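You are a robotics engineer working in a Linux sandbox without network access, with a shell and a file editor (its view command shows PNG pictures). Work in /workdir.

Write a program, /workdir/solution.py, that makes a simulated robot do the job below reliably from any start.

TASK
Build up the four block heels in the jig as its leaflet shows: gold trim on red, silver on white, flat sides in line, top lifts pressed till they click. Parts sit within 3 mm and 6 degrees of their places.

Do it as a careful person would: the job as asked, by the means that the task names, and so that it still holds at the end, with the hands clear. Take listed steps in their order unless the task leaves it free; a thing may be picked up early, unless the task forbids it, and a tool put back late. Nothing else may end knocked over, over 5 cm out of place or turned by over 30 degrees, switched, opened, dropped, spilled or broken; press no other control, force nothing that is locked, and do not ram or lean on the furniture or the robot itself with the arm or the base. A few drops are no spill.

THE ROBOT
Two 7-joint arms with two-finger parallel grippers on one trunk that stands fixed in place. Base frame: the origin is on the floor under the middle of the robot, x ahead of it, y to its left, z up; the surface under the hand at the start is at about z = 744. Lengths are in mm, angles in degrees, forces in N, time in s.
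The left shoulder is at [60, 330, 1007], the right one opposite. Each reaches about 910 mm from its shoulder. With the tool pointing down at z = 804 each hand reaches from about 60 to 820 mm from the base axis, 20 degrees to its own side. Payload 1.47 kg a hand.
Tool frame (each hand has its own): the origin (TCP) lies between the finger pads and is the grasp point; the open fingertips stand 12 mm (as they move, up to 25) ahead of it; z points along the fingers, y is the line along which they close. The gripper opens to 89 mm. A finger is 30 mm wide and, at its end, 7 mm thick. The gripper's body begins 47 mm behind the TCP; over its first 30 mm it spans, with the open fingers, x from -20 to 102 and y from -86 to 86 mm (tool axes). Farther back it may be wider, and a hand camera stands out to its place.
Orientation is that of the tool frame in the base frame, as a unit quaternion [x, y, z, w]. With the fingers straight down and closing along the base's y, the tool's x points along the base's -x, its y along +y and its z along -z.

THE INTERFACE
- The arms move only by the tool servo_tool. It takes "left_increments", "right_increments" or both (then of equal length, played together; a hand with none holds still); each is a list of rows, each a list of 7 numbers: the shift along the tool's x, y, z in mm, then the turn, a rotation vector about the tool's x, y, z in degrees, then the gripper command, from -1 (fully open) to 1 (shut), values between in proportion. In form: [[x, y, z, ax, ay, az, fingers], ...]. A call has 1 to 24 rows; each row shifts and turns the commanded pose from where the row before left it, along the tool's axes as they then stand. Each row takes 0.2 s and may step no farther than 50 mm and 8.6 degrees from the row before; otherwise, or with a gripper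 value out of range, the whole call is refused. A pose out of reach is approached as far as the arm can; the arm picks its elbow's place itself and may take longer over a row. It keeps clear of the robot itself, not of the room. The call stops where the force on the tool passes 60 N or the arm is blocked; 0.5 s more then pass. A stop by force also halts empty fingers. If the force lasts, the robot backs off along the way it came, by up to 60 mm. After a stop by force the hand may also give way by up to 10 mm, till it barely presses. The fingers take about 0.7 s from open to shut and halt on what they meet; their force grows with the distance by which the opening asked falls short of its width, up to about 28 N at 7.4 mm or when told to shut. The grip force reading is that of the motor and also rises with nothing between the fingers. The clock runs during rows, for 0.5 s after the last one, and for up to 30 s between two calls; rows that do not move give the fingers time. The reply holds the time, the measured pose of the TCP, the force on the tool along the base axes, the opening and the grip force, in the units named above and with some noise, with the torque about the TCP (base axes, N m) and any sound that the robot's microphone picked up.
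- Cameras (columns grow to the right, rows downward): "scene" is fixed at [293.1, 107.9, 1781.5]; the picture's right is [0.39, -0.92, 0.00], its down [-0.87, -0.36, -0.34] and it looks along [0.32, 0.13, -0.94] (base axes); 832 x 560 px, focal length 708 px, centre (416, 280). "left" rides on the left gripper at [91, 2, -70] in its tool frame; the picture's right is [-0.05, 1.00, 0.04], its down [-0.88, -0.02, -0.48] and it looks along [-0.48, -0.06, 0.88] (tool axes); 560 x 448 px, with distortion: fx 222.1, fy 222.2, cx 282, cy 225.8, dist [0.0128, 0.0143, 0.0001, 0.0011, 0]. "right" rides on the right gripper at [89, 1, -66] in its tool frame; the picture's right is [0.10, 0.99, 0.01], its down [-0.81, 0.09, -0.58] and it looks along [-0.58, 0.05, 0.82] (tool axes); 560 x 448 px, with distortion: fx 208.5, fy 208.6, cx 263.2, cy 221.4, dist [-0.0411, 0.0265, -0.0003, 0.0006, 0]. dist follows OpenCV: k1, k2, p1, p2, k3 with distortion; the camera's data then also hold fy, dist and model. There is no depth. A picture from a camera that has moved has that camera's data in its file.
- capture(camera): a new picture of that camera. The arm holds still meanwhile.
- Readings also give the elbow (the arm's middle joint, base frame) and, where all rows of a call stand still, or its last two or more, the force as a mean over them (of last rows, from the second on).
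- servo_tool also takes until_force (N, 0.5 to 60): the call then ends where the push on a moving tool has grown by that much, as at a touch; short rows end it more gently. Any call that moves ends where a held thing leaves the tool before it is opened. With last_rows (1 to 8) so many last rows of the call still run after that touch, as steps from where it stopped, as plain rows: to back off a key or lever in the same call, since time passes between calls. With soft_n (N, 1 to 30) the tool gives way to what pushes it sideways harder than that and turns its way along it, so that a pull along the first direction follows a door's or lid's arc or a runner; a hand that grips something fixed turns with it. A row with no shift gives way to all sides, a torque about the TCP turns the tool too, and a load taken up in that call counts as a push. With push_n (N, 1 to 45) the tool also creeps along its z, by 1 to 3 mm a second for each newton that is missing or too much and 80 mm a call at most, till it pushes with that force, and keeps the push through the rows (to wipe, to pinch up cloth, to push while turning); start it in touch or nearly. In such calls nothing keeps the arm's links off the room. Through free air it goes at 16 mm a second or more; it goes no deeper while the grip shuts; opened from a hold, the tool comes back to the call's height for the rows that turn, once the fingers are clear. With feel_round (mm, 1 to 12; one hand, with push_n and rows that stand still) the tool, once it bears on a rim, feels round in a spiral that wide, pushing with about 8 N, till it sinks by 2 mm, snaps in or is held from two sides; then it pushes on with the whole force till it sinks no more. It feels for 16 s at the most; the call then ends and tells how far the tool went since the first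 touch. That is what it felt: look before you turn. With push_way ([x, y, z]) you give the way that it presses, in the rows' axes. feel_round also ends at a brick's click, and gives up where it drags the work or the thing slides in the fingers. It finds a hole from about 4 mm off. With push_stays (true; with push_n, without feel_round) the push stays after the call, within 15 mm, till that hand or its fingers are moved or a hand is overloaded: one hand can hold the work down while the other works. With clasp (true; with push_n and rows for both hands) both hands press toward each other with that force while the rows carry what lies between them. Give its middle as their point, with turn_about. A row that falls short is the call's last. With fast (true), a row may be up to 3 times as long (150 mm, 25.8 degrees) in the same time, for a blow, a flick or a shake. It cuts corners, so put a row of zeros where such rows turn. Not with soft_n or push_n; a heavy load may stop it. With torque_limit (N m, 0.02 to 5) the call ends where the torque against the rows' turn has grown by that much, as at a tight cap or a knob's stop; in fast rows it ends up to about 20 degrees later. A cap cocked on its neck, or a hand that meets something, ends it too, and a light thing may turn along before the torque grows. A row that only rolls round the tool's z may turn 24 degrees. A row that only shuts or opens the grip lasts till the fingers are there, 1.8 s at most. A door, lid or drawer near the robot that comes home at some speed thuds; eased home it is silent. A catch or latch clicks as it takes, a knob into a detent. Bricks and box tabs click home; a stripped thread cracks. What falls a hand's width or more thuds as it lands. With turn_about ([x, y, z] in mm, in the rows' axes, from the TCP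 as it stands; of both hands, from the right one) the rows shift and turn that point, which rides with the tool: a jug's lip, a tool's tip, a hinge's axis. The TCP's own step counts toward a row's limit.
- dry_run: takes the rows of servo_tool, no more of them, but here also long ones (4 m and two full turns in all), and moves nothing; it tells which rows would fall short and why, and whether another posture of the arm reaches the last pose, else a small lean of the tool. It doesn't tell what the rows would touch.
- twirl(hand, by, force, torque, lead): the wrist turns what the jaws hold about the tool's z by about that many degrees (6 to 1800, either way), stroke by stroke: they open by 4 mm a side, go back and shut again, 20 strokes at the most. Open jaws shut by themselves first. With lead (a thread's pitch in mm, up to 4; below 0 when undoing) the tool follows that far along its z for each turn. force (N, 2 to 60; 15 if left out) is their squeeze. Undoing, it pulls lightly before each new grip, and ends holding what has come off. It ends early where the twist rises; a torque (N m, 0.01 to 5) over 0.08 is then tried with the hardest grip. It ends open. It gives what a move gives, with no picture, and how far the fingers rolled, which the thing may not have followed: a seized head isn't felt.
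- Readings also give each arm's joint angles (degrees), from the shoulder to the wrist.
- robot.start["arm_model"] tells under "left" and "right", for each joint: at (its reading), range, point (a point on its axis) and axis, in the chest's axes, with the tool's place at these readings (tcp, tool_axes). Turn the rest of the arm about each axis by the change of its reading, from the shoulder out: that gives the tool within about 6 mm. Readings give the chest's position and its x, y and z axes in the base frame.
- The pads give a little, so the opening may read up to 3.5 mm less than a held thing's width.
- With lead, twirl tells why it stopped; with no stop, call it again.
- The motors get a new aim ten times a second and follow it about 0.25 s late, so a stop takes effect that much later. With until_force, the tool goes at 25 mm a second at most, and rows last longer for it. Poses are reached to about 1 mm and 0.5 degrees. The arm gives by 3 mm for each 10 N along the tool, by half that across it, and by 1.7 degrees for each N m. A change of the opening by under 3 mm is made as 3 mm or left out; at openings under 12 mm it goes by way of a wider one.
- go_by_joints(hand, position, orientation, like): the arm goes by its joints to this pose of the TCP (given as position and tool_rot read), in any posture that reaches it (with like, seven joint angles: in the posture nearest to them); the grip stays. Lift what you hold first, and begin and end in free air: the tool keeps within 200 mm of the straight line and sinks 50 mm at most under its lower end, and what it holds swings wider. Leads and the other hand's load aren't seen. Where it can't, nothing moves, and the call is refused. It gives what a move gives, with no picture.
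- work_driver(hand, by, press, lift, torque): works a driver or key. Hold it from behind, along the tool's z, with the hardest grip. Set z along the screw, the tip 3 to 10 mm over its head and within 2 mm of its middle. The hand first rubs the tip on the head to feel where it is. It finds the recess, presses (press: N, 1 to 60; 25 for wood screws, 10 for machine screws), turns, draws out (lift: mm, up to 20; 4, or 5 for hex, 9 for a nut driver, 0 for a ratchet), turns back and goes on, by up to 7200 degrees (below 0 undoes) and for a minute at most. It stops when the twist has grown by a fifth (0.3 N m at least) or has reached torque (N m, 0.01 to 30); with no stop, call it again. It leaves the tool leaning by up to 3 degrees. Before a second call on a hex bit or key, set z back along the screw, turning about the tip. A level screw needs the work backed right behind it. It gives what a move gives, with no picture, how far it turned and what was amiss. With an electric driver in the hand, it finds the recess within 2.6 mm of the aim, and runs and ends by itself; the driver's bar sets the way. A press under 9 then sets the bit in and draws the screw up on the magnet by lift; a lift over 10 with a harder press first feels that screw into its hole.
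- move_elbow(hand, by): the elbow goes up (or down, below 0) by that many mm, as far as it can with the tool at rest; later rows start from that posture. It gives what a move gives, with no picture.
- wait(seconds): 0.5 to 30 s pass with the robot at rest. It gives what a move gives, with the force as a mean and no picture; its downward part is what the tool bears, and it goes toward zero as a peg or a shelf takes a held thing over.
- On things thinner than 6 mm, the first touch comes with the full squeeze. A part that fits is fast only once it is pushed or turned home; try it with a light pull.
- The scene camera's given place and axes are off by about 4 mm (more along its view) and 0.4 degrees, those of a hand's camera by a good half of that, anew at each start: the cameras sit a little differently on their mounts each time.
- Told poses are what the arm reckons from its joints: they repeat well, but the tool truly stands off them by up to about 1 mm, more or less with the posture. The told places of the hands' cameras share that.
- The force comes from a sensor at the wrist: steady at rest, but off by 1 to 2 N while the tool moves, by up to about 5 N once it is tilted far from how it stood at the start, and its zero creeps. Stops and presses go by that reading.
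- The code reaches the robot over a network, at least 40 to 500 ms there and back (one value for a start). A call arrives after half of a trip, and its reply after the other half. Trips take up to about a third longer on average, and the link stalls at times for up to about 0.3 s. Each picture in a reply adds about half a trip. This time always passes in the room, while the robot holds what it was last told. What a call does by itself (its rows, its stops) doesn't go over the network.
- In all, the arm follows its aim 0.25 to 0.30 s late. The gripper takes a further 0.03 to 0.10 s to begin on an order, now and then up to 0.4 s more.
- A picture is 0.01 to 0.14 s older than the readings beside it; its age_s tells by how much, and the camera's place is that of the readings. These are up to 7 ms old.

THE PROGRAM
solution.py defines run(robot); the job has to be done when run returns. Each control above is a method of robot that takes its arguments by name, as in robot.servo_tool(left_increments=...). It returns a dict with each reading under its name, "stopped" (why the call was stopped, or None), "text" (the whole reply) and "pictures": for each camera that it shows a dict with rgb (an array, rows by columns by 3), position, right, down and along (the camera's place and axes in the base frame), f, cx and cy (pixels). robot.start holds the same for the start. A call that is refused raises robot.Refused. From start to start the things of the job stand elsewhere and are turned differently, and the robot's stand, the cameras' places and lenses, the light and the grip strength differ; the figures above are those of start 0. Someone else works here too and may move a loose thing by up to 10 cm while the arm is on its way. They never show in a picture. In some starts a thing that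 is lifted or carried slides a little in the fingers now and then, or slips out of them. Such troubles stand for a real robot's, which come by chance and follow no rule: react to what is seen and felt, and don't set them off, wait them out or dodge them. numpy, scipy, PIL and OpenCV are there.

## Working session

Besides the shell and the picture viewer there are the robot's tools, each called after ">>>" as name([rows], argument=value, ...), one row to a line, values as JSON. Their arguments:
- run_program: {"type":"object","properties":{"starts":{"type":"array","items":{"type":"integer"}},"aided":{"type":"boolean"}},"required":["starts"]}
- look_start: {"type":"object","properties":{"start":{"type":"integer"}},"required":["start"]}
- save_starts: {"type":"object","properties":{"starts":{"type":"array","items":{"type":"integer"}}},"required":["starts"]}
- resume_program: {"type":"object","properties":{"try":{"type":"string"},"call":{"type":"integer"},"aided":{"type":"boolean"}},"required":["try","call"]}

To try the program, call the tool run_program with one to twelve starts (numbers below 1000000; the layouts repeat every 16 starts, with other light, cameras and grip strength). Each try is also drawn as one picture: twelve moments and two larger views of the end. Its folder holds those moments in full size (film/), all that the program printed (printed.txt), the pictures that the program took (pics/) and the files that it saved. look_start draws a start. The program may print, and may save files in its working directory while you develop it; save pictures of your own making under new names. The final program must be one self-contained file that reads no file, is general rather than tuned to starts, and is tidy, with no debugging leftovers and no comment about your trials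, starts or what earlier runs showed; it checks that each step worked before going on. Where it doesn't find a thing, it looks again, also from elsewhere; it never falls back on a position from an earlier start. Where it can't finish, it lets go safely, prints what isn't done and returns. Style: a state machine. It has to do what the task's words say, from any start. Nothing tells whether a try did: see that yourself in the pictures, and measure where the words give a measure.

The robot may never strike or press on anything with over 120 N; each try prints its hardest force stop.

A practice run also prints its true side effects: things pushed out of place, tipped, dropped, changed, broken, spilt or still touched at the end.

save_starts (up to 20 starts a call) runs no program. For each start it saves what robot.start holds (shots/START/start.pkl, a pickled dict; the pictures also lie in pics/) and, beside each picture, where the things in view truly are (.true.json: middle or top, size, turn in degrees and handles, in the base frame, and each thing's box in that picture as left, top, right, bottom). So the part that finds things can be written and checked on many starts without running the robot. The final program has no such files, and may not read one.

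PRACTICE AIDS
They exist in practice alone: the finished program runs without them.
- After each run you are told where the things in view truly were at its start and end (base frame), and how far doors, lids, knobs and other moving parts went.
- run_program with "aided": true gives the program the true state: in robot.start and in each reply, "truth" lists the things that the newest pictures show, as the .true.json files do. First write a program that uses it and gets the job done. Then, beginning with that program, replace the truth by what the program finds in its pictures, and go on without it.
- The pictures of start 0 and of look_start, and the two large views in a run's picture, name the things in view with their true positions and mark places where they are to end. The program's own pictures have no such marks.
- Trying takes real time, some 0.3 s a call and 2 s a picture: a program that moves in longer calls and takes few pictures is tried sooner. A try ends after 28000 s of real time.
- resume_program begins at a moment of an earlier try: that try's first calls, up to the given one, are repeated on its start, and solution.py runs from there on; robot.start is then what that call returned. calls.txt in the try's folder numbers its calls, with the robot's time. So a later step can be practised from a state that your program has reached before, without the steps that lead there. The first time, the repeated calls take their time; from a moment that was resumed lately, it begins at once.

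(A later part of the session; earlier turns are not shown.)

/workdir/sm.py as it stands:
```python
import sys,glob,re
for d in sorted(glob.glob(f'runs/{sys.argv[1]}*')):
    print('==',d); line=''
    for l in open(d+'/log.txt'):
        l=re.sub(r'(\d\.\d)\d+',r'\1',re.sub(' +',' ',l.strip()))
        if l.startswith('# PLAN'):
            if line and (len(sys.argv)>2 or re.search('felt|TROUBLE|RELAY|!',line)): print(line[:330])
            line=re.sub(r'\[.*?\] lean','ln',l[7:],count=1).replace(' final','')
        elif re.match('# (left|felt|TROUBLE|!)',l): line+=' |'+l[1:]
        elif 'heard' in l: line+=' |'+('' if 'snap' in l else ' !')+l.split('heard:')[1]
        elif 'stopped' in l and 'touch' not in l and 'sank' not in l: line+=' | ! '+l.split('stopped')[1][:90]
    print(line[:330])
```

>>> run_program(starts=[0,4,8,9,10,11], aided=true)

```text
start 0: the program ran to its end; ended at 804 s after 541 calls; force stops 0; side effects: none; picture: runs/018_start0/film.png
truly, at the start (base frame, mm): keeper bar middle [670.0, 244.0, 751.0], turned 92.0 degrees; red block heel middle [482.0, 646.0, 766.0], turned -3.0 degrees; steel heel tube middle [717.0, 430.0, 766.0], turned 80.0 degrees; gold trim plate middle [592.0, 78.0, 748.0], turned -15.0 degrees; red block heel middle [411.0, 283.0, 766.0], turned -102.0 degrees; steel heel tube middle [720.0, 399.0, 766.0], turned 63.0 degrees; gold trim plate middle [621.0, 546.0, 748.0], turned -161.0 degrees; white block heel middle [747.0, -124.0, 766.0], turned 95.0 degrees; steel heel tube middle [723.0, 368.0, 766.0], turned 82.0 degrees; silver trim plate middle [715.0, 563.0, 748.0], turned -31.0 degrees; white block heel middle [761.0, -49.0, 766.0], turned 6.0 degrees; steel heel tube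 middle [725.0, 337.0, 766.0], turned -107.0 degrees; silver trim plate middle [660.0, 7.0, 748.0], turned -119.0 degrees; top lift middle [766.0, 250.0, 760.0], turned -93.0 degrees; top lift middle [507.0, 243.0, 753.0], turned 8.0 degrees; top lift middle [394.0, 94.0, 753.0], turned -7.0 degrees
truly, at the end (base frame, mm): keeper bar middle [565.0, 264.0, 762.0], turned 92.0 degrees; red block heel middle [594.0, 370.0, 778.0], turned -88.0 degrees; gold trim plate middle [597.0, 300.0, 804.0], turned -87.0 degrees; red block heel middle [597.0, 300.0, 778.0], turned -88.0 degrees; gold trim plate middle [595.0, 370.0, 804.0], turned -87.0 degrees; white block heel middle [602.0, 160.0, 778.0], turned -88.0 degrees; silver trim plate middle [599.0, 231.0, 804.0], turned -88.0 degrees; white block heel middle [599.0, 231.0, 778.0], turned -85.0 degrees; silver trim plate middle [603.0, 159.0, 804.0], turned -88.0 degrees; top lift middle [594.0, 370.0, 806.0], turned -89.0 degrees; top lift middle [597.0, 300.0, 806.0], turned -88.0 degrees; top lift middle [599.0, 231.0, 806.0], turned -89.0 degrees; top lift middle [603.0, 160.0, 806.0], turned -88.0 degrees; glue bottle middle [289.0, 540.0, 830.0], turned 130.0 degrees; clamp nut middle [449.0, 708.0, 753.0], turned -108.0 degrees
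tube 3: it did not go in
All four heels are built up.

start 4: the program ran to its end; ended at 401 s after 214 calls; force stops 0; side effects: none; picture: runs/018_start4/film.png
truly, at the start (base frame, mm): keeper bar middle [655.0, -2.0, 745.0], turned -90.0 degrees; red block heel middle [433.0, 77.0, 762.0], turned -90.0 degrees; steel heel tube middle [745.0, 198.0, 763.0], turned -7.0 degrees; gold trim plate middle [700.0, 263.0, 742.0], turned -35.0 degrees; red block heel middle [478.0, 386.0, 762.0], turned 28.0 degrees; steel heel tube middle [735.0, 165.0, 763.0], turned -167.0 degrees; gold trim plate middle [443.0, -186.0, 742.0], turned -78.0 degrees; white block heel middle [405.0, -286.0, 762.0], turned 4.0 degrees; steel heel tube middle [724.0, 132.0, 763.0], turned -91.0 degrees; silver trim plate middle [583.0, -313.0, 742.0], turned -13.0 degrees; white block heel middle [512.0, -314.0, 762.0], turned 37.0 degrees; steel heel tube middle [713.0, 100.0, 763.0], turned 62.0 degrees; silver trim plate middle [761.0, 267.0, 742.0], turned 61.0 degrees; top lift middle [500.0, -25.0, 747.0], turned 179.0 degrees; top lift middle [517.0, 256.0, 747.0], turned -12.0 degrees; top lift middle [628.0, -233.0, 747.0], turned -141.0 degrees
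truly, at the end (base frame, mm): keeper bar middle [655.0, -2.0, 745.0], turned -90.0 degrees; red block heel middle [588.0, 50.0, 775.0], turned -91.0 degrees; steel heel tube middle [745.0, 198.0, 763.0], turned -7.0 degrees; gold trim plate middle [700.0, 263.0, 742.0], turned -35.0 degrees; red block heel middle [587.0, 127.0, 775.0], turned -88.0 degrees; steel heel tube middle [735.0, 165.0, 763.0], turned -167.0 degrees; gold trim plate middle [443.0, -186.0, 742.0], turned -78.0 degrees; white block heel middle [589.0, -27.0, 775.0], turned -89.0 degrees; steel heel tube middle [724.0, 132.0, 763.0], turned -91.0 degrees; silver trim plate middle [583.0, -313.0, 742.0], turned -13.0 degrees; white block heel middle [589.0, -104.0, 775.0], turned -88.0 degrees; steel heel tube middle [713.0, 100.0, 763.0], turned 62.0 degrees; silver trim plate middle [761.0, 267.0, 742.0], turned 61.0 degrees; top lift middle [500.0, -25.0, 747.0], turned 179.0 degrees; top lift middle [517.0, 256.0, 747.0], turned -12.0 degrees; top lift middle [628.0, -233.0, 747.0], turned -141.0 degrees
heel 2: the part is not where it was
keeper: no hand can get at the part
keeper: no hand can get at the part
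keeper: no hand can get at the part
keeper: no hand can get at the part
keeper: no hand can get at the part
keeper: no hand can get at the part
keeper: no hand can get at the part
keeper: no hand can get at the part
keeper: no hand can get at the part
keeper: no hand can get at the part
Not done: keeper, tube 1, tube 2, tube 3, tube 4, trim 1, trim 2, trim 3, trim 4, lift 1, lift 2, lift 3, lift 4

start 8: the program ran to its end; ended at 958 s after 633 calls; force stops 0; side effects: none; picture: runs/018_start8/film.png
truly, at the start (base frame, mm): keeper bar middle [686.0, 99.0, 738.0], turned -85.0 degrees; red block heel middle [476.0, -267.0, 755.0], turned -164.0 degrees; steel heel tube middle [747.0, 319.0, 755.0], turned -77.0 degrees; gold trim plate middle [805.0, 348.0, 735.0], turned 82.0 degrees; red block heel middle [463.0, 207.0, 755.0], turned 166.0 degrees; steel heel tube middle [754.0, 286.0, 755.0], turned -46.0 degrees; gold trim plate middle [614.0, -173.0, 735.0], turned -158.0 degrees; white block heel middle [488.0, -111.0, 755.0], turned -25.0 degrees; steel heel tube middle [762.0, 253.0, 755.0], turned 23.0 degrees; silver trim plate middle [724.0, -185.0, 735.0], turned -154.0 degrees; white block heel middle [373.0, 315.0, 755.0], turned -29.0 degrees; steel heel tube middle [770.0, 220.0, 755.0], turned 120.0 degrees; silver trim plate middle [704.0, 458.0, 735.0], turned 41.0 degrees; top lift middle [456.0, 86.0, 740.0], turned -15.0 degrees; top lift middle [787.0, 72.0, 748.0], turned 138.0 degrees; top lift middle [773.0, -248.0, 740.0], turned -61.0 degrees
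truly, at the end (base frame, mm): keeper bar middle [577.0, 97.0, 751.0], turned -83.0 degrees; red block heel middle [609.0, 139.0, 768.0], turned -83.0 degrees; gold trim plate middle [598.0, 216.0, 796.0], turned -84.0 degrees; red block heel middle [598.0, 216.0, 768.0], turned -83.0 degrees; gold trim plate middle [609.0, 139.0, 796.0], turned -83.0 degrees; white block heel middle [624.0, -12.0, 768.0], turned -83.0 degrees; steel heel tube middle [617.0, 63.0, 781.0], turned -44.0 degrees; silver trim plate middle [624.0, -13.0, 796.0], turned -80.0 degrees; white block heel middle [617.0, 64.0, 768.0], turned -83.0 degrees; steel heel tube middle [625.0, -12.0, 781.0], turned 147.0 degrees; silver trim plate middle [617.0, 63.0, 796.0], turned -82.0 degrees; top lift middle [599.0, 216.0, 798.0], turned -82.0 degrees; top lift middle [609.0, 139.0, 798.0], turned -81.0 degrees; top lift middle [624.0, -12.0, 798.0], turned -83.0 degrees; top lift middle [617.0, 64.0, 798.0], turned -81.0 degrees; spare glue bottle middle [382.0, 482.0, 817.0], turned 139.0 degrees
heel 4: the part is not where it was
keeper: the part did not come along
keeper: no hand can get at the part
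trim 4: the right arm was stopped on its way
lift 2: it did not go in
All four heels are built up.

start 9: the program ran to its end; ended at 7 s after 3 calls; force stops 0; side effects: none; picture: runs/018_start9/film.png
truly, at the start (base frame, mm): keeper bar middle [649.0, 28.0, 752.0], turned -86.0 degrees; red block heel middle [499.0, 219.0, 768.0], turned 6.0 degrees; steel heel tube middle [744.0, 181.0, 768.0], turned -84.0 degrees; gold trim plate middle [475.0, 63.0, 750.0], turned 137.0 degrees; red block heel middle [557.0, 246.0, 768.0], turned 171.0 degrees; steel heel tube middle [749.0, 151.0, 768.0], turned -105.0 degrees; gold trim plate middle [606.0, -209.0, 750.0], turned 164.0 degrees; white block heel middle [399.0, -65.0, 768.0], turned 20.0 degrees; steel heel tube middle [755.0, 121.0, 768.0], turned 140.0 degrees; silver trim plate middle [661.0, 307.0, 750.0], turned -160.0 degrees; white block heel middle [437.0, 9.0, 768.0], turned -132.0 degrees; steel heel tube middle [761.0, 90.0, 768.0], turned -180.0 degrees; silver trim plate middle [519.0, -333.0, 750.0], turned -23.0 degrees; top lift middle [583.0, 190.0, 754.0], turned -172.0 degrees; top lift middle [751.0, -316.0, 754.0], turned -73.0 degrees; top lift middle [466.0, -218.0, 754.0], turned 43.0 degrees
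truly, at the end (base frame, mm): keeper bar middle [649.0, 28.0, 752.0], turned -86.0 degrees; red block heel middle [499.0, 219.0, 768.0], turned 6.0 degrees; steel heel tube middle [744.0, 181.0, 768.0], turned -84.0 degrees; gold trim plate middle [475.0, 63.0, 750.0], turned 137.0 degrees; red block heel middle [557.0, 246.0, 768.0], turned 171.0 degrees; steel heel tube middle [749.0, 151.0, 768.0], turned -105.0 degrees; gold trim plate middle [606.0, -209.0, 750.0], turned 164.0 degrees; white block heel middle [399.0, -65.0, 768.0], turned 20.0 degrees; steel heel tube middle [755.0, 121.0, 768.0], turned 140.0 degrees; silver trim plate middle [661.0, 307.0, 750.0], turned -160.0 degrees; white block heel middle [437.0, 9.0, 768.0], turned -132.0 degrees; steel heel tube middle [761.0, 90.0, 768.0], turned -180.0 degrees; silver trim plate middle [519.0, -333.0, 750.0], turned -23.0 degrees; top lift middle [583.0, 190.0, 754.0], turned -172.0 degrees; top lift middle [751.0, -316.0, 754.0], turned -73.0 degrees; top lift middle [466.0, -218.0, 754.0], turned 43.0 degrees
heel 1: the right arm finds no way
heel 1: the right arm finds no way
heel 1: the right arm finds no way
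heel 1: the right arm finds no way
heel 1: the right arm finds no way
heel 1: the right arm finds no way
heel 1: the right arm finds no way
heel 1: the right arm finds no way
heel 1: the right arm finds no way
heel 1: the right arm finds no way
heel 1: the right arm finds no way
heel 1: the right arm finds no way
heel 1: the right arm finds no way
Not done: heel 1, heel 2, heel 3, heel 4, keeper, tube 1, tube 2, tube 3, tube 4, trim 1, trim 2, trim 3, trim 4, lift 1, lift 2, lift 3, lift 4

start 10: the program ran to its end; ended at 4 s after 1 calls; force stops 0; side effects: none; picture: runs/018_start10/film.png
truly, at the start (base frame, mm): keeper bar middle [670.0, 86.0, 748.0], turned -95.0 degrees; red block heel middle [337.0, -21.0, 763.0], turned 173.0 degrees; steel heel tube middle [735.0, 240.0, 764.0], turned -30.0 degrees; gold trim plate middle [816.0, 345.0, 746.0], turned -74.0 degrees; red block heel middle [445.0, 113.0, 763.0], turned -81.0 degrees; steel heel tube middle [734.0, 209.0, 764.0], turned 76.0 degrees; gold trim plate middle [587.0, 396.0, 746.0], turned -159.0 degrees; white block heel middle [688.0, 329.0, 763.0], turned 98.0 degrees; steel heel tube middle [734.0, 179.0, 764.0], turned 103.0 degrees; silver trim plate middle [629.0, -321.0, 746.0], turned 89.0 degrees; white block heel middle [548.0, 339.0, 763.0], turned -166.0 degrees; steel heel tube middle [734.0, 148.0, 764.0], turned -130.0 degrees; silver trim plate middle [518.0, -262.0, 746.0], turned -47.0 degrees; top lift middle [672.0, -143.0, 750.0], turned -20.0 degrees; top lift middle [787.0, -206.0, 750.0], turned 98.0 degrees; top lift middle [577.0, -320.0, 750.0], turned 8.0 degrees
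truly, at the end (base frame, mm): keeper bar middle [670.0, 86.0, 748.0], turned -95.0 degrees; red block heel middle [337.0, -21.0, 763.0], turned 173.0 degrees; steel heel tube middle [735.0, 240.0, 764.0], turned -30.0 degrees; gold trim plate middle [816.0, 345.0, 746.0], turned -74.0 degrees; red block heel middle [445.0, 113.0, 763.0], turned -81.0 degrees; steel heel tube middle [734.0, 209.0, 764.0], turned 76.0 degrees; gold trim plate middle [587.0, 396.0, 746.0], turned -159.0 degrees; white block heel middle [688.0, 329.0, 763.0], turned 98.0 degrees; steel heel tube middle [734.0, 179.0, 764.0], turned 103.0 degrees; silver trim plate middle [629.0, -321.0, 746.0], turned 89.0 degrees; white block heel middle [548.0, 339.0, 763.0], turned -166.0 degrees; steel heel tube middle [734.0, 148.0, 764.0], turned -130.0 degrees; silver trim plate middle [518.0, -262.0, 746.0], turned -47.0 degrees; top lift middle [672.0, -143.0, 750.0], turned -20.0 degrees; top lift middle [787.0, -206.0, 750.0], turned 98.0 degrees; top lift middle [577.0, -320.0, 750.0], turned 8.0 degrees
heel 1: the right arm finds no way
heel 1: the right arm finds no way
heel 1: the right arm finds no way
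heel 1: the right arm finds no way
heel 1: the right arm finds no way
heel 1: the right arm finds no way
heel 1: the right arm finds no way
heel 1: the right arm finds no way
heel 1: the right arm finds no way
heel 1: the right arm finds no way
heel 1: the right arm finds no way
heel 1: the right arm finds no way
heel 1: the right arm finds no way
Not done: heel 1, heel 2, heel 3, heel 4, keeper, tube 1, tube 2, tube 3, tube 4, trim 1, trim 2, trim 3, trim 4, lift 1, lift 2, lift 3, lift 4

start 11: the program ran to its end; ended at 724 s after 487 calls; force stops 0; side effects: none; picture: runs/018_start11/film.png
truly, at the start (base frame, mm): keeper bar middle [653.0, 373.0, 753.0], turned -89.0 degrees; red block heel middle [725.0, 687.0, 768.0], turned -127.0 degrees; steel heel tube middle [736.0, 535.0, 769.0], turned -173.0 degrees; gold trim plate middle [365.0, 669.0, 750.0], turned -150.0 degrees; red block heel middle [346.0, 481.0, 768.0], turned -132.0 degrees; steel heel tube middle [729.0, 504.0, 769.0], turned 2.0 degrees; gold trim plate middle [606.0, 155.0, 750.0], turned -116.0 degrees; white block heel middle [440.0, 399.0, 768.0], turned -96.0 degrees; steel heel tube middle [722.0, 473.0, 769.0], turned -135.0 degrees; silver trim plate middle [760.0, -6.0, 750.0], turned 180.0 degrees; white block heel middle [576.0, 102.0, 768.0], turned 69.0 degrees; steel heel tube middle [715.0, 443.0, 769.0], turned -132.0 degrees; silver trim plate middle [484.0, 608.0, 750.0], turned -95.0 degrees; top lift middle [544.0, 716.0, 755.0], turned -111.0 degrees; top lift middle [675.0, 154.0, 755.0], turned -121.0 degrees; top lift middle [435.0, 197.0, 755.0], turned 4.0 degrees
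truly, at the end (base frame, mm): keeper bar middle [533.0, 361.0, 764.0], turned 95.0 degrees; red block heel middle [557.0, 470.0, 780.0], turned -85.0 degrees; gold trim plate middle [558.0, 470.0, 806.0], turned -83.0 degrees; red block heel middle [562.0, 399.0, 780.0], turned -85.0 degrees; gold trim plate middle [563.0, 400.0, 806.0], turned -86.0 degrees; white block heel middle [568.0, 329.0, 780.0], turned -85.0 degrees; silver trim plate middle [576.0, 258.0, 806.0], turned -85.0 degrees; white block heel middle [574.0, 258.0, 780.0], turned -85.0 degrees; silver trim plate middle [569.0, 329.0, 806.0], turned -85.0 degrees; top lift middle [557.0, 470.0, 809.0], turned -86.0 degrees; top lift middle [575.0, 258.0, 809.0], turned -85.0 degrees; top lift middle [569.0, 329.0, 809.0], turned -86.0 degrees; top lift middle [563.0, 400.0, 809.0], turned -85.0 degrees
heel 2: the part is not where it was
All four heels are built up.
```

```bash
cd /workdir; python3 sm.py 018
```

```text
== runs/018_start0
heel 4 right ln 8 8 yaw 180 RELAY [585. -25. 744.3]
tube 2 left ln 0 0 yaw 0 | left 26.3 | felt [-0.3 -0.0 11.5]
tube 3 left ln 0 0 yaw 0 | left 26.1 | felt [ 3.5 1.1 25.9] | TROUBLE tube 3 insert it did not go in | left 25.7 | felt [-2.6 0.3 11.3]
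lift 4 left ln 36 0 yaw 0 | left 1.2 | snap | left -0.6 | ! straighten | ! straighten
== runs/018_start10
 | TROUBLE heel 1 survey the right arm finds no way | TROUBLE heel 1 survey the right arm finds no way | TROUBLE heel 1 survey the right arm finds no way | TROUBLE heel 1 survey the right arm finds no way | TROUBLE heel 1 finish the right arm finds no way | TROUBLE heel 1 finish the right arm finds no way | TROUBLE heel 1 finish
== runs/018_start11
heel 2 left ln 0 0 yaw 0 | TROUBLE heel 2 approach the part is not where it was | ! lost at [346. 481. 745.] [([350.0, 552.0, 768.0], -133.0, 0), ([440.0, 399.0, 768.0], -96.0, 0)]
trim 2 left ln 0 0 yaw 0 | left 5.6 | felt [-0.3 0.0 -0.7]
lift 4 left ln 20 16 yaw 0 | left 1.2 | snap | left 0.5
== runs/018_start4
heel 2 left ln 0 0 yaw 0 | TROUBLE heel 2 approach the part is not where it was | ! lost at [433. 78. 738.] [([471.0, 129.0, 762.0], -96.0, 0)]
heel 4 right ln 0 0 yaw -90 | left -0.3 | TROUBLE keeper choose no hand can get at the part | ! lost at [655. -2. 738.] [([655.0, -2.0, 745.0], -90.0, 0)] | TROUBLE keeper choose no hand can get at the part | ! lost at [654. -1. 737.] [([655.0, -2.0, 745.0], -90.0, 0)] | TROUBLE keeper choose no hand can get at the part | ! lost
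== runs/018_start8
heel 4 right ln 0 0 yaw 0 | TROUBLE heel 4 approach the part is not where it was | ! lost at [ 487. -110. 730.] [([528.0, -58.0, 755.0], -24.0, 0)]
keeper left ln 0 0 yaw -90 | !  in row 6 (left hand): the held thing left the tool; the commanded pose is now the measure | TROUBLE keeper grip the part did not come along | ! lost at [686. 99. 768.] [([683.0, 99.0, 738.0], -85.0, 0)] | TROUBLE keeper choose no hand can get at the part | ! lost at [683. 99. 731.] [([683.0, 99.0,
keeper left ln 12 12 yaw -90 RELAY [435. -10. 731.0]
tube 1 left ln 0 0 yaw 0 | left 27.4 | felt [-0.2 -0.1 13.3]
tube 2 left ln 0 0 yaw 0 | left 28.0 | felt [-1.1 -0.1 12.7]
tube 3 left ln 0 0 yaw 0 | left 27.0 | felt [ 0.4 0.5 12.9]
tube 4 left ln 8 8 yaw -40 | left 27.9 | felt [-0. 0.5 12.8]
trim 4 right ln 0 0 yaw 90 | !  (right hand): the held thing left the tool; the commanded pose is now the measured one | TROUBLE trim 4 carry_over the right arm was stopped on its way | ! lost at [669. -71. 815.] [([673.0, -105.0, 735.0], -91.0, 0)]
trim 4 right ln 0 0 yaw 90 | left 5.9 | felt [-3.9 -1.0 0.5]
lift 2 left ln 26 25 yaw -90 | left 10.9 | felt [ 1.6 -0.6 9.9] | TROUBLE lift 2 insert it did not go in | left 8.5 | felt [0.6 0.7 0.0] | snap | left 0.2
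lift 4 right ln 29 8 yaw 0 | left 0.1 | ! straighten | snap | left 0.2
== runs/018_start9
 | TROUBLE heel 1 survey the right arm finds no way | TROUBLE heel 1 survey the right arm finds no way | TROUBLE heel 1 survey the right arm finds no way | TROUBLE heel 1 survey the right arm finds no way | TROUBLE heel 1 finish the right arm finds no way | TROUBLE heel 1 finish the right arm finds no way | TROUBLE heel 1 finish
```

```bash
cd /workdir && wc -l src/*.py dev/*.py && cat build.sh
```

```text
    98 src/00_head.py
   143 src/10_view.py
    50 src/15_hand.py
    98 src/20_shape.py
    93 src/25_parts.py
   115 src/30_fit.py
   113 src/35_plan.py
   226 src/37_bench.py
   199 src/40_arm.py
   132 src/50_grasp.py
    86 src/60_move.py
   335 src/70_job.py
    34 dev/base0.py
    10 dev/benches.py
    55 dev/devjob.py
    23 dev/exp1.py
    27 dev/exp2.py
    12 dev/exp3.py
    16 dev/exp4.py
    17 dev/findtest.py
    57 dev/kin0.py
    29 dev/log.py
    24 dev/measure_fingers.py
    37 dev/measure_jig.py
    38 dev/measure_parts.py
    18 dev/plantest.py
  2085 total
#!/bin/sh
# dev build; "./build.sh final" gives the clean program
cd /workdir
if [ "$1" = final ]; then cat src/*.py | grep -v "^ *note(" > solution.py; else cat src/*.py dev/log.py dev/devjob.py $1 > solution.py; fi
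python3 -c "import solution"
```

```bash
cd /workdir && cat src/00_head.py src/10_view.py src/15_hand.py src/20_shape.py
```

```text
"""Build up four block heels in their jig, as its leaflet shows.

The order is: heels into the nests, keeper bar onto its pins, tubes into the
heels, trim plates over the tubes, top lifts pressed in till they click.
Lengths are in mm, angles in degrees, forces in N.  A pose is a 4 x 4 matrix.
"""
import dataclasses
import functools
import itertools
import math
import re

import cv2
import numpy as np
from scipy import ndimage
from scipy.spatial import ConvexHull
from scipy.spatial.transform import Rotation

X, Y, Z = np.eye(3)


class Trouble(Exception):
    """A step did not work out."""


# ------------------------------------------------------------------ poses

def unit(v):
    v = np.asarray(v, float)
    return v / np.maximum(np.linalg.norm(v, axis=-1, keepdims=True), 1e-9)


def norm(v):
    return float(np.linalg.norm(v))


def shift(x=0.0, y=0.0, z=0.0):
    pose = np.eye(4)
    pose[:3, 3] = x, y, z
    return pose


def turn(vector):
    """The pose that turns by a rotation vector."""
    pose = np.eye(4)
    pose[:3, :3] = cv2.Rodrigues(np.radians(np.asarray(vector, float)))[0]
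    return pose


def turn_of(pose):
    return Rotation.from_matrix(pose[:3, :3]).as_rotvec(degrees=True)


def inverse(pose):
    result = np.eye(4)
    result[:3, :3] = pose[:3, :3].T
    result[:3, 3] = -pose[:3, 3] @ pose[:3, :3]
    return result


def carry(pose, points):
    return np.asarray(points) @ pose[:3, :3].T + pose[:3, 3]


def place_of(pose):
    return pose[:3, 3]


def moved_to(pose, point):
    result = pose.copy()
    result[:3, 3] = point
    return result


def upright(point, yaw):
    return shift(*point) @ turn(Z * yaw)


def bearing(v):
    return math.degrees(math.atan2(v[1], v[0]))


def yaw_of(pose):
    return bearing(pose[:3, 0])


def angle_between(a, b):
    return math.degrees(math.acos(np.clip(unit(a) @ unit(b), -1, 1)))


def tilt_of(pose):
    return angle_between(pose[:3, 2], Z)


def wrap(angle):
    return (angle + 180) % 360 - 180


# --------------------------------------------------------------- pictures

def sample(image, pixels):
    """The image's values at an array of (column, row) places."""
    flat = np.asarray(pixels, np.float32).reshape(-1, 2)
    padded = np.zeros((-(-max(len(flat), 1) // 512) * 512, 2), np.float32)
    padded[:len(flat)] = flat
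    values = cv2.remap(image, padded.reshape(-1, 512, 2), None, cv2.INTER_LINEAR,
                       borderMode=cv2.BORDER_REPLICATE)
    values = values.reshape((len(padded),) + image.shape[2:])[:len(flat)]
    return values.reshape(np.shape(pixels)[:-1] + image.shape[2:])


def grown(image, cells):
    """The image with its high places widened, or narrowed if cells is below zero."""
    disc = cv2.getStructuringElement(cv2.MORPH_ELLIPSE, (2 * abs(int(cells)) + 1,) * 2)
    return cv2.dilate(image, disc) if cells > 0 else cv2.erode(image, disc)


def tint_of(rgb):
    """A colour without its brightness: the logarithms of green to red and of green to blue."""
    level = np.log(np.asarray(rgb, np.float32) + 4)
    return level[..., 1:2] - level[..., ::2]


class View:
    """A picture with its camera, corrected by that camera's mounting error."""

    def __init__(self, picture, mount_error):
        self.rgb = np.ascontiguousarray(picture["rgb"], np.float32)
        self.smooth = cv2.GaussianBlur(self.rgb, (0, 0), 0.6)
        self.told = shift(*picture["position"])
        axes = np.column_stack([picture[name] for name in ("right", "down", "along")])
        self.told[:3, :3] = Rotation.from_matrix(axes).as_matrix()
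        self.mount_error = mount_error
        self.focal = np.array([picture["f"], picture.get("fy", picture["f"])])
        self.middle = np.array([picture["cx"], picture["cy"]])
        self.distortion = picture.get("dist", np.zeros(5))
        self.size = np.array(self.rgb.shape[1::-1])
        self.unhidden = np.ones(self.rgb.shape[:2], np.float32)
        self.neutral = np.zeros(2)
        self.tool = None

    @property
    def pose(self):
        return self.told @ shift(*self.mount_error[:3]) @ turn(self.mount_error[3:])

    @property
    def eye(self):
        return place_of(self.pose)

    def distort(self, flat):
        k1, k2, p1, p2, k3 = self.distortion
        x, y = flat[..., 0], flat[..., 1]
        r2 = np.minimum(x * x + y * y, 5.0)
        radial = 1 + r2 * (k1 + r2 * (k2 + r2 * k3))
        return np.stack([x * radial + 2 * p1 * x * y + p2 * (r2 + 2 * x * x),
                         y * radial + 2 * p2 * x * y + p1 * (r2 + 2 * y * y)], -1)

    def project(self, points):
        local = carry(inverse(self.pose), points)
        flat = np.clip(local[..., :2] / np.maximum(local[..., 2:], 1e-3), -9, 9)
        return self.distort(flat) * self.focal + self.middle

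    def ray(self, pixels):
        seen = (np.asarray(pixels, float) - self.middle) / self.focal
        flat = seen.copy()
        for _ in range(20):
            flat += 0.6 * (seen - self.distort(flat))
        local = np.concatenate([flat, np.ones_like(flat[..., :1])], -1)
        return unit(local) @ self.pose[:3, :3].T

    def on_level(self, pixels, z):
        ray = self.ray(pixels)
        return self.eye + ray * (z - self.eye[2]) / np.minimum(ray[..., 2:], -1e-3)

    def shows(self, pixels, border=2):
        inside = np.all((pixels > border) & (pixels < self.size - 1 - border), -1)
        return inside & (sample(self.unhidden, pixels) > 0.5)

    def cover(self, clouds, grow):
        """The mask of what convex point clouds cover in the picture."""
        mask = np.zeros(self.unhidden.shape, np.uint8)
        for cloud in clouds:
            ahead = cloud[carry(inverse(self.pose), cloud)[:, 2] > 15]
            if len(ahead) > 2:
                hull = cv2.convexHull(np.round(16 * self.project(ahead)).astype(np.int32))
                cv2.fillConvexPoly(mask, hull, 1, shift=4)
        return grown(mask, grow) > 0

    def mask_hand(self, tool, gap):
        """Leave out what the hand hides, and take its grey fingers as the neutral colour."""
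        fingers, body = ([carry(tool, box_points([box], 12)) for box in boxes]
                         for boxes in (finger_boxes(gap), body_boxes(gap)))
        self.tool = tool
        self.unhidden[self.cover(fingers, 1) | self.cover(body, 6)] = 0
        self.neutral = tint_of(self.rgb[self.cover(fingers, -6)].mean(0)) - FINGER_TINT

    def light(self):
        return self.smooth.mean(2)

    def tint(self):
        return tint_of(cv2.GaussianBlur(self.rgb, (0, 0), 0.9)) - self.neutral

    def blueness(self):
        """Blue is above zero here; red, gold and wood are below it."""
        return self.tint[..., 0] - self.tint[..., 1]

    def greenness(self):
        return self.tint.sum(2) * (np.abs(self.blueness - 0.05) < 0.24)

    def mat_colour(self):
        """How green and how bright the bench mat is in this picture."""
        green, light = self.greenness[::4, ::4], self.light[::4, ::4]
        lit = (self.unhidden[::4, ::4] > 0) & (light > 45) & (light < 215)
        chosen = lit & (green >= np.percentile(green[lit], 70))
        return np.median(green[chosen]), np.median(light[chosen])

    def shade(self):
        """The logarithm of the brightness against the mat's."""
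        return np.log((self.light + 8) / self.mat_colour[1])

    def blackness(self):
        """High where it is darker and less green than the mat."""
        return -np.maximum(self.shade, -0.8) - 0.7 * np.clip(self.greenness / self.mat_colour[0], 0, 1)

    def mat(self):
        """1 where the picture surely shows the bare mat."""
        green, light = self.mat_colour
        green = ((self.greenness > max(0.5 * green, 0.09)) & (self.light > 0.35 * light)
                 & (self.smooth.max(2) < 245) & (self.unhidden > 0))
        weight = green.astype(np.float32) + 1e-3
        usual = cv2.blur(self.light * weight, (91, 91)) / cv2.blur(weight, (91, 91))
        patches = ndimage.label(green & (self.light > 0.45 * usual) & (self.light < 1.25 * usual))[0]
        return ((patches > 0) & (np.bincount(patches.ravel())[patches] > 500)).astype(np.float32)
# --------------------------------------------------------- the hand's bulk

FULL_GAP = 88.8
FINGER_HALF_WIDTH = 15.0
FINGER_TINT = np.float32([0.0, 0.06])


def tip_reach(gap):
    """How far the fingertips stand ahead of the TCP at an opening."""
    return float(np.interp(gap, (0, 17, 33.6, 44.4, 55.7, 66.5, 78, FULL_GAP),
                           (25.0, 25.2, 24.7, 23.7, 22.1, 19.8, 16.6, 12.2)))


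def finger_boxes(gap):
    """The (x, y, z) ranges that the fingers fill, in the tool's frame."""
    tip, pad = tip_reach(gap), gap / 2
    one = [((-15.5, 15.5), (pad, pad + 7), (tip - 15, tip)),
           ((-16, 16), (pad, pad + 9.5), (tip - 42, tip - 15))]
    return one + [(x, (-y[1], -y[0]), z) for x, y, z in one]


def body_boxes(gap):
    tip, pad = tip_reach(gap), gap / 2
    one = [((-18, 18), (pad + 1, pad + 22), (tip - 58, tip - 40)),
           ((-18, 18), (pad + 5, min(pad + 50, 87)), (-88, tip - 56))]
    return one + [(x, (-y[1], -y[0]), z) for x, y, z in one] + [
        ((-20, 20), (-52, 52), (-66, -47)), ((-50, 32), (-56, 56), (-120, -64)),
        ((-40, 40), (-66, 66), (-165, -120))]


def box_points(boxes, spacing):
    """Points spread over the surfaces of boxes."""
    clouds = []
    for box in boxes:
        lines = [np.linspace(low, high, 2 + int((high - low) / spacing)) for low, high in box]
        cloud = np.stack(np.meshgrid(*lines), -1).reshape(-1, 3)
        clouds.append(cloud[np.any(np.isclose(cloud[:, :, None], box), (1, 2))])
    return np.vstack(clouds)




@functools.lru_cache(None)
def hand_points(gap, camera):
    """Points all over the hand, with its camera and the camera's stalk."""
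    x, y, z = camera
    outrigger = [((x - 22, x + 24), (y - 22, y + 22), (z - 34, z + 14)),
                 ((30, x + 20), (-16, 16), (-165, z - 20)), ((-46, 46), (-46, 46), (-240, -165))]
    return np.vstack([box_points(finger_boxes(gap), 6), box_points(body_boxes(gap)[:4], 15),
                      box_points(body_boxes(gap)[4:] + outrigger, 25)])
# ----------------------------------------------------------------- shapes

def circle(radius, z, x=0.0, y=0.0, corners=20):
    angles = np.arange(corners) * 2 * math.pi / corners
    return np.column_stack([x + radius * np.cos(angles), y + radius * np.sin(angles),
                            np.full(corners, z)])


def rectangle(x0, x1, y0, y1, z):
    return np.array([[x0, y0, z], [x1, y0, z], [x1, y1, z], [x0, y1, z]], float)


def d_outline(flat, corner, middle, side, back, z, corners=17):
    """A heel's outline round its bore: flat side toward -x, round back toward +x."""
    angles = np.linspace(-math.pi / 2, math.pi / 2, corners)
    arc = np.column_stack([middle + (back - middle) * np.cos(angles), side * np.sin(angles),
                           np.full(corners, z)])
    return np.vstack([[-flat, -corner, z], arc, [-flat, corner, z]])


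class Shape:
    """Convex bodies and surface marks, with points along all of their edges."""

    def __init__(self, spacing=2.5):
        self.spacing = spacing
        self.bodies, self.planes = [], []
        self.edges = np.zeros((0, 5, 3))

    def add_edge(self, a, b, one, other, widths=(99.0, 99.0)):
        """An edge between two faces, given by their normals and their widths."""
        count = max(1, round(norm(b - a) / self.spacing))
        rows = np.empty((count, 5, 3))
        rows[:, 0] = a + np.outer((np.arange(count) + 0.5) / count, b - a)
        sharp = one is other or one @ other < 0.7
        rows[:, 1:] = unit(b - a), one, other, (*widths, sharp)
        self.edges = np.concatenate([self.edges, rows])

    def add_body(self, low, high, edges=("low", "high", "side")):
        """The solid between two anticlockwise outlines."""
        self.bodies.append(np.vstack([low, high]))
        planes = ConvexHull(self.bodies[-1]).equations
        self.planes.append(np.unique(planes.round(4), axis=0))
        sides = unit(np.cross(np.roll(low, -1, 0) - low, high - low))
        height, width = high[0, 2] - low[0, 2], np.ptp(high[:, :2], axis=0).min()
        for i, side in enumerate(sides):
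            j = (i + 1) % len(sides)
            if "low" in edges:
                self.add_edge(low[i], low[j], -Z, side, (width, height))
            if "high" in edges:
                self.add_edge(high[i], high[j], Z, side, (width, height))
            if "side" in edges:
                self.add_edge(low[i], high[i], sides[i - 1], side, (width, width))
        return self

    def add_mark(self, outline, normal=Z, closed=True):
        for a, b in zip(outline if closed else outline[:-1], np.roll(outline, -1, 0)):
            self.add_edge(a, b, normal, normal)
        return self

    def scaled(self, scale):
        shape = Shape(self.spacing)
        shape.bodies = [body * scale for body in self.bodies]
        shape.planes = [planes * [1, 1, 1, scale] for planes in self.planes]
        shape.edges = self.edges * np.array([scale, 1, 1, 1, 1])[:, None]
        return shape

    @property
    def corners(self):
        return np.vstack(self.bodies)

    def exits(self, starts, ends, margin=0.0):
        """At what share of its length each line leaves the shape; 0 where it misses it."""
        shares = np.zeros(len(starts))
        for planes in self.planes:
            depth = starts @ planes[:, :3].T + planes[:, 3] - margin
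            slope = (ends - starts) @ planes[:, :3].T
            slope[np.abs(slope) < 1e-9] = 1e-9
            enter = np.where(slope < 0, -depth / slope, 0).max(1, initial=0)
            leave = np.where(slope > 0, -depth / slope, 1).min(1, initial=1)
            shares = np.maximum(shares, leave * (enter < leave))
        return shares

    def hides(self, points, eye, margin=-0.15):
        return self.exits(points, eye, margin) > 0

    def edges_seen(self, eye, focal):
        """The indices of the edge points that show as edges from the eye."""
        points, _, one, other, facts = self.edges.transpose(1, 0, 2)
        sight = eye - points
        sight *= focal / (sight * sight).sum(1, keepdims=True)
        first = (one * sight).sum(1) * facts[:, 0]
        second = (other * sight).sum(1) * facts[:, 1]
        outline = (first > 0) != (second > 0)
        crease = (facts[:, 2] > 0) & (np.minimum(first, second) > 2.5)
        seen = np.flatnonzero(outline | crease)
        return seen[~self.hides(points[seen], eye)]
```

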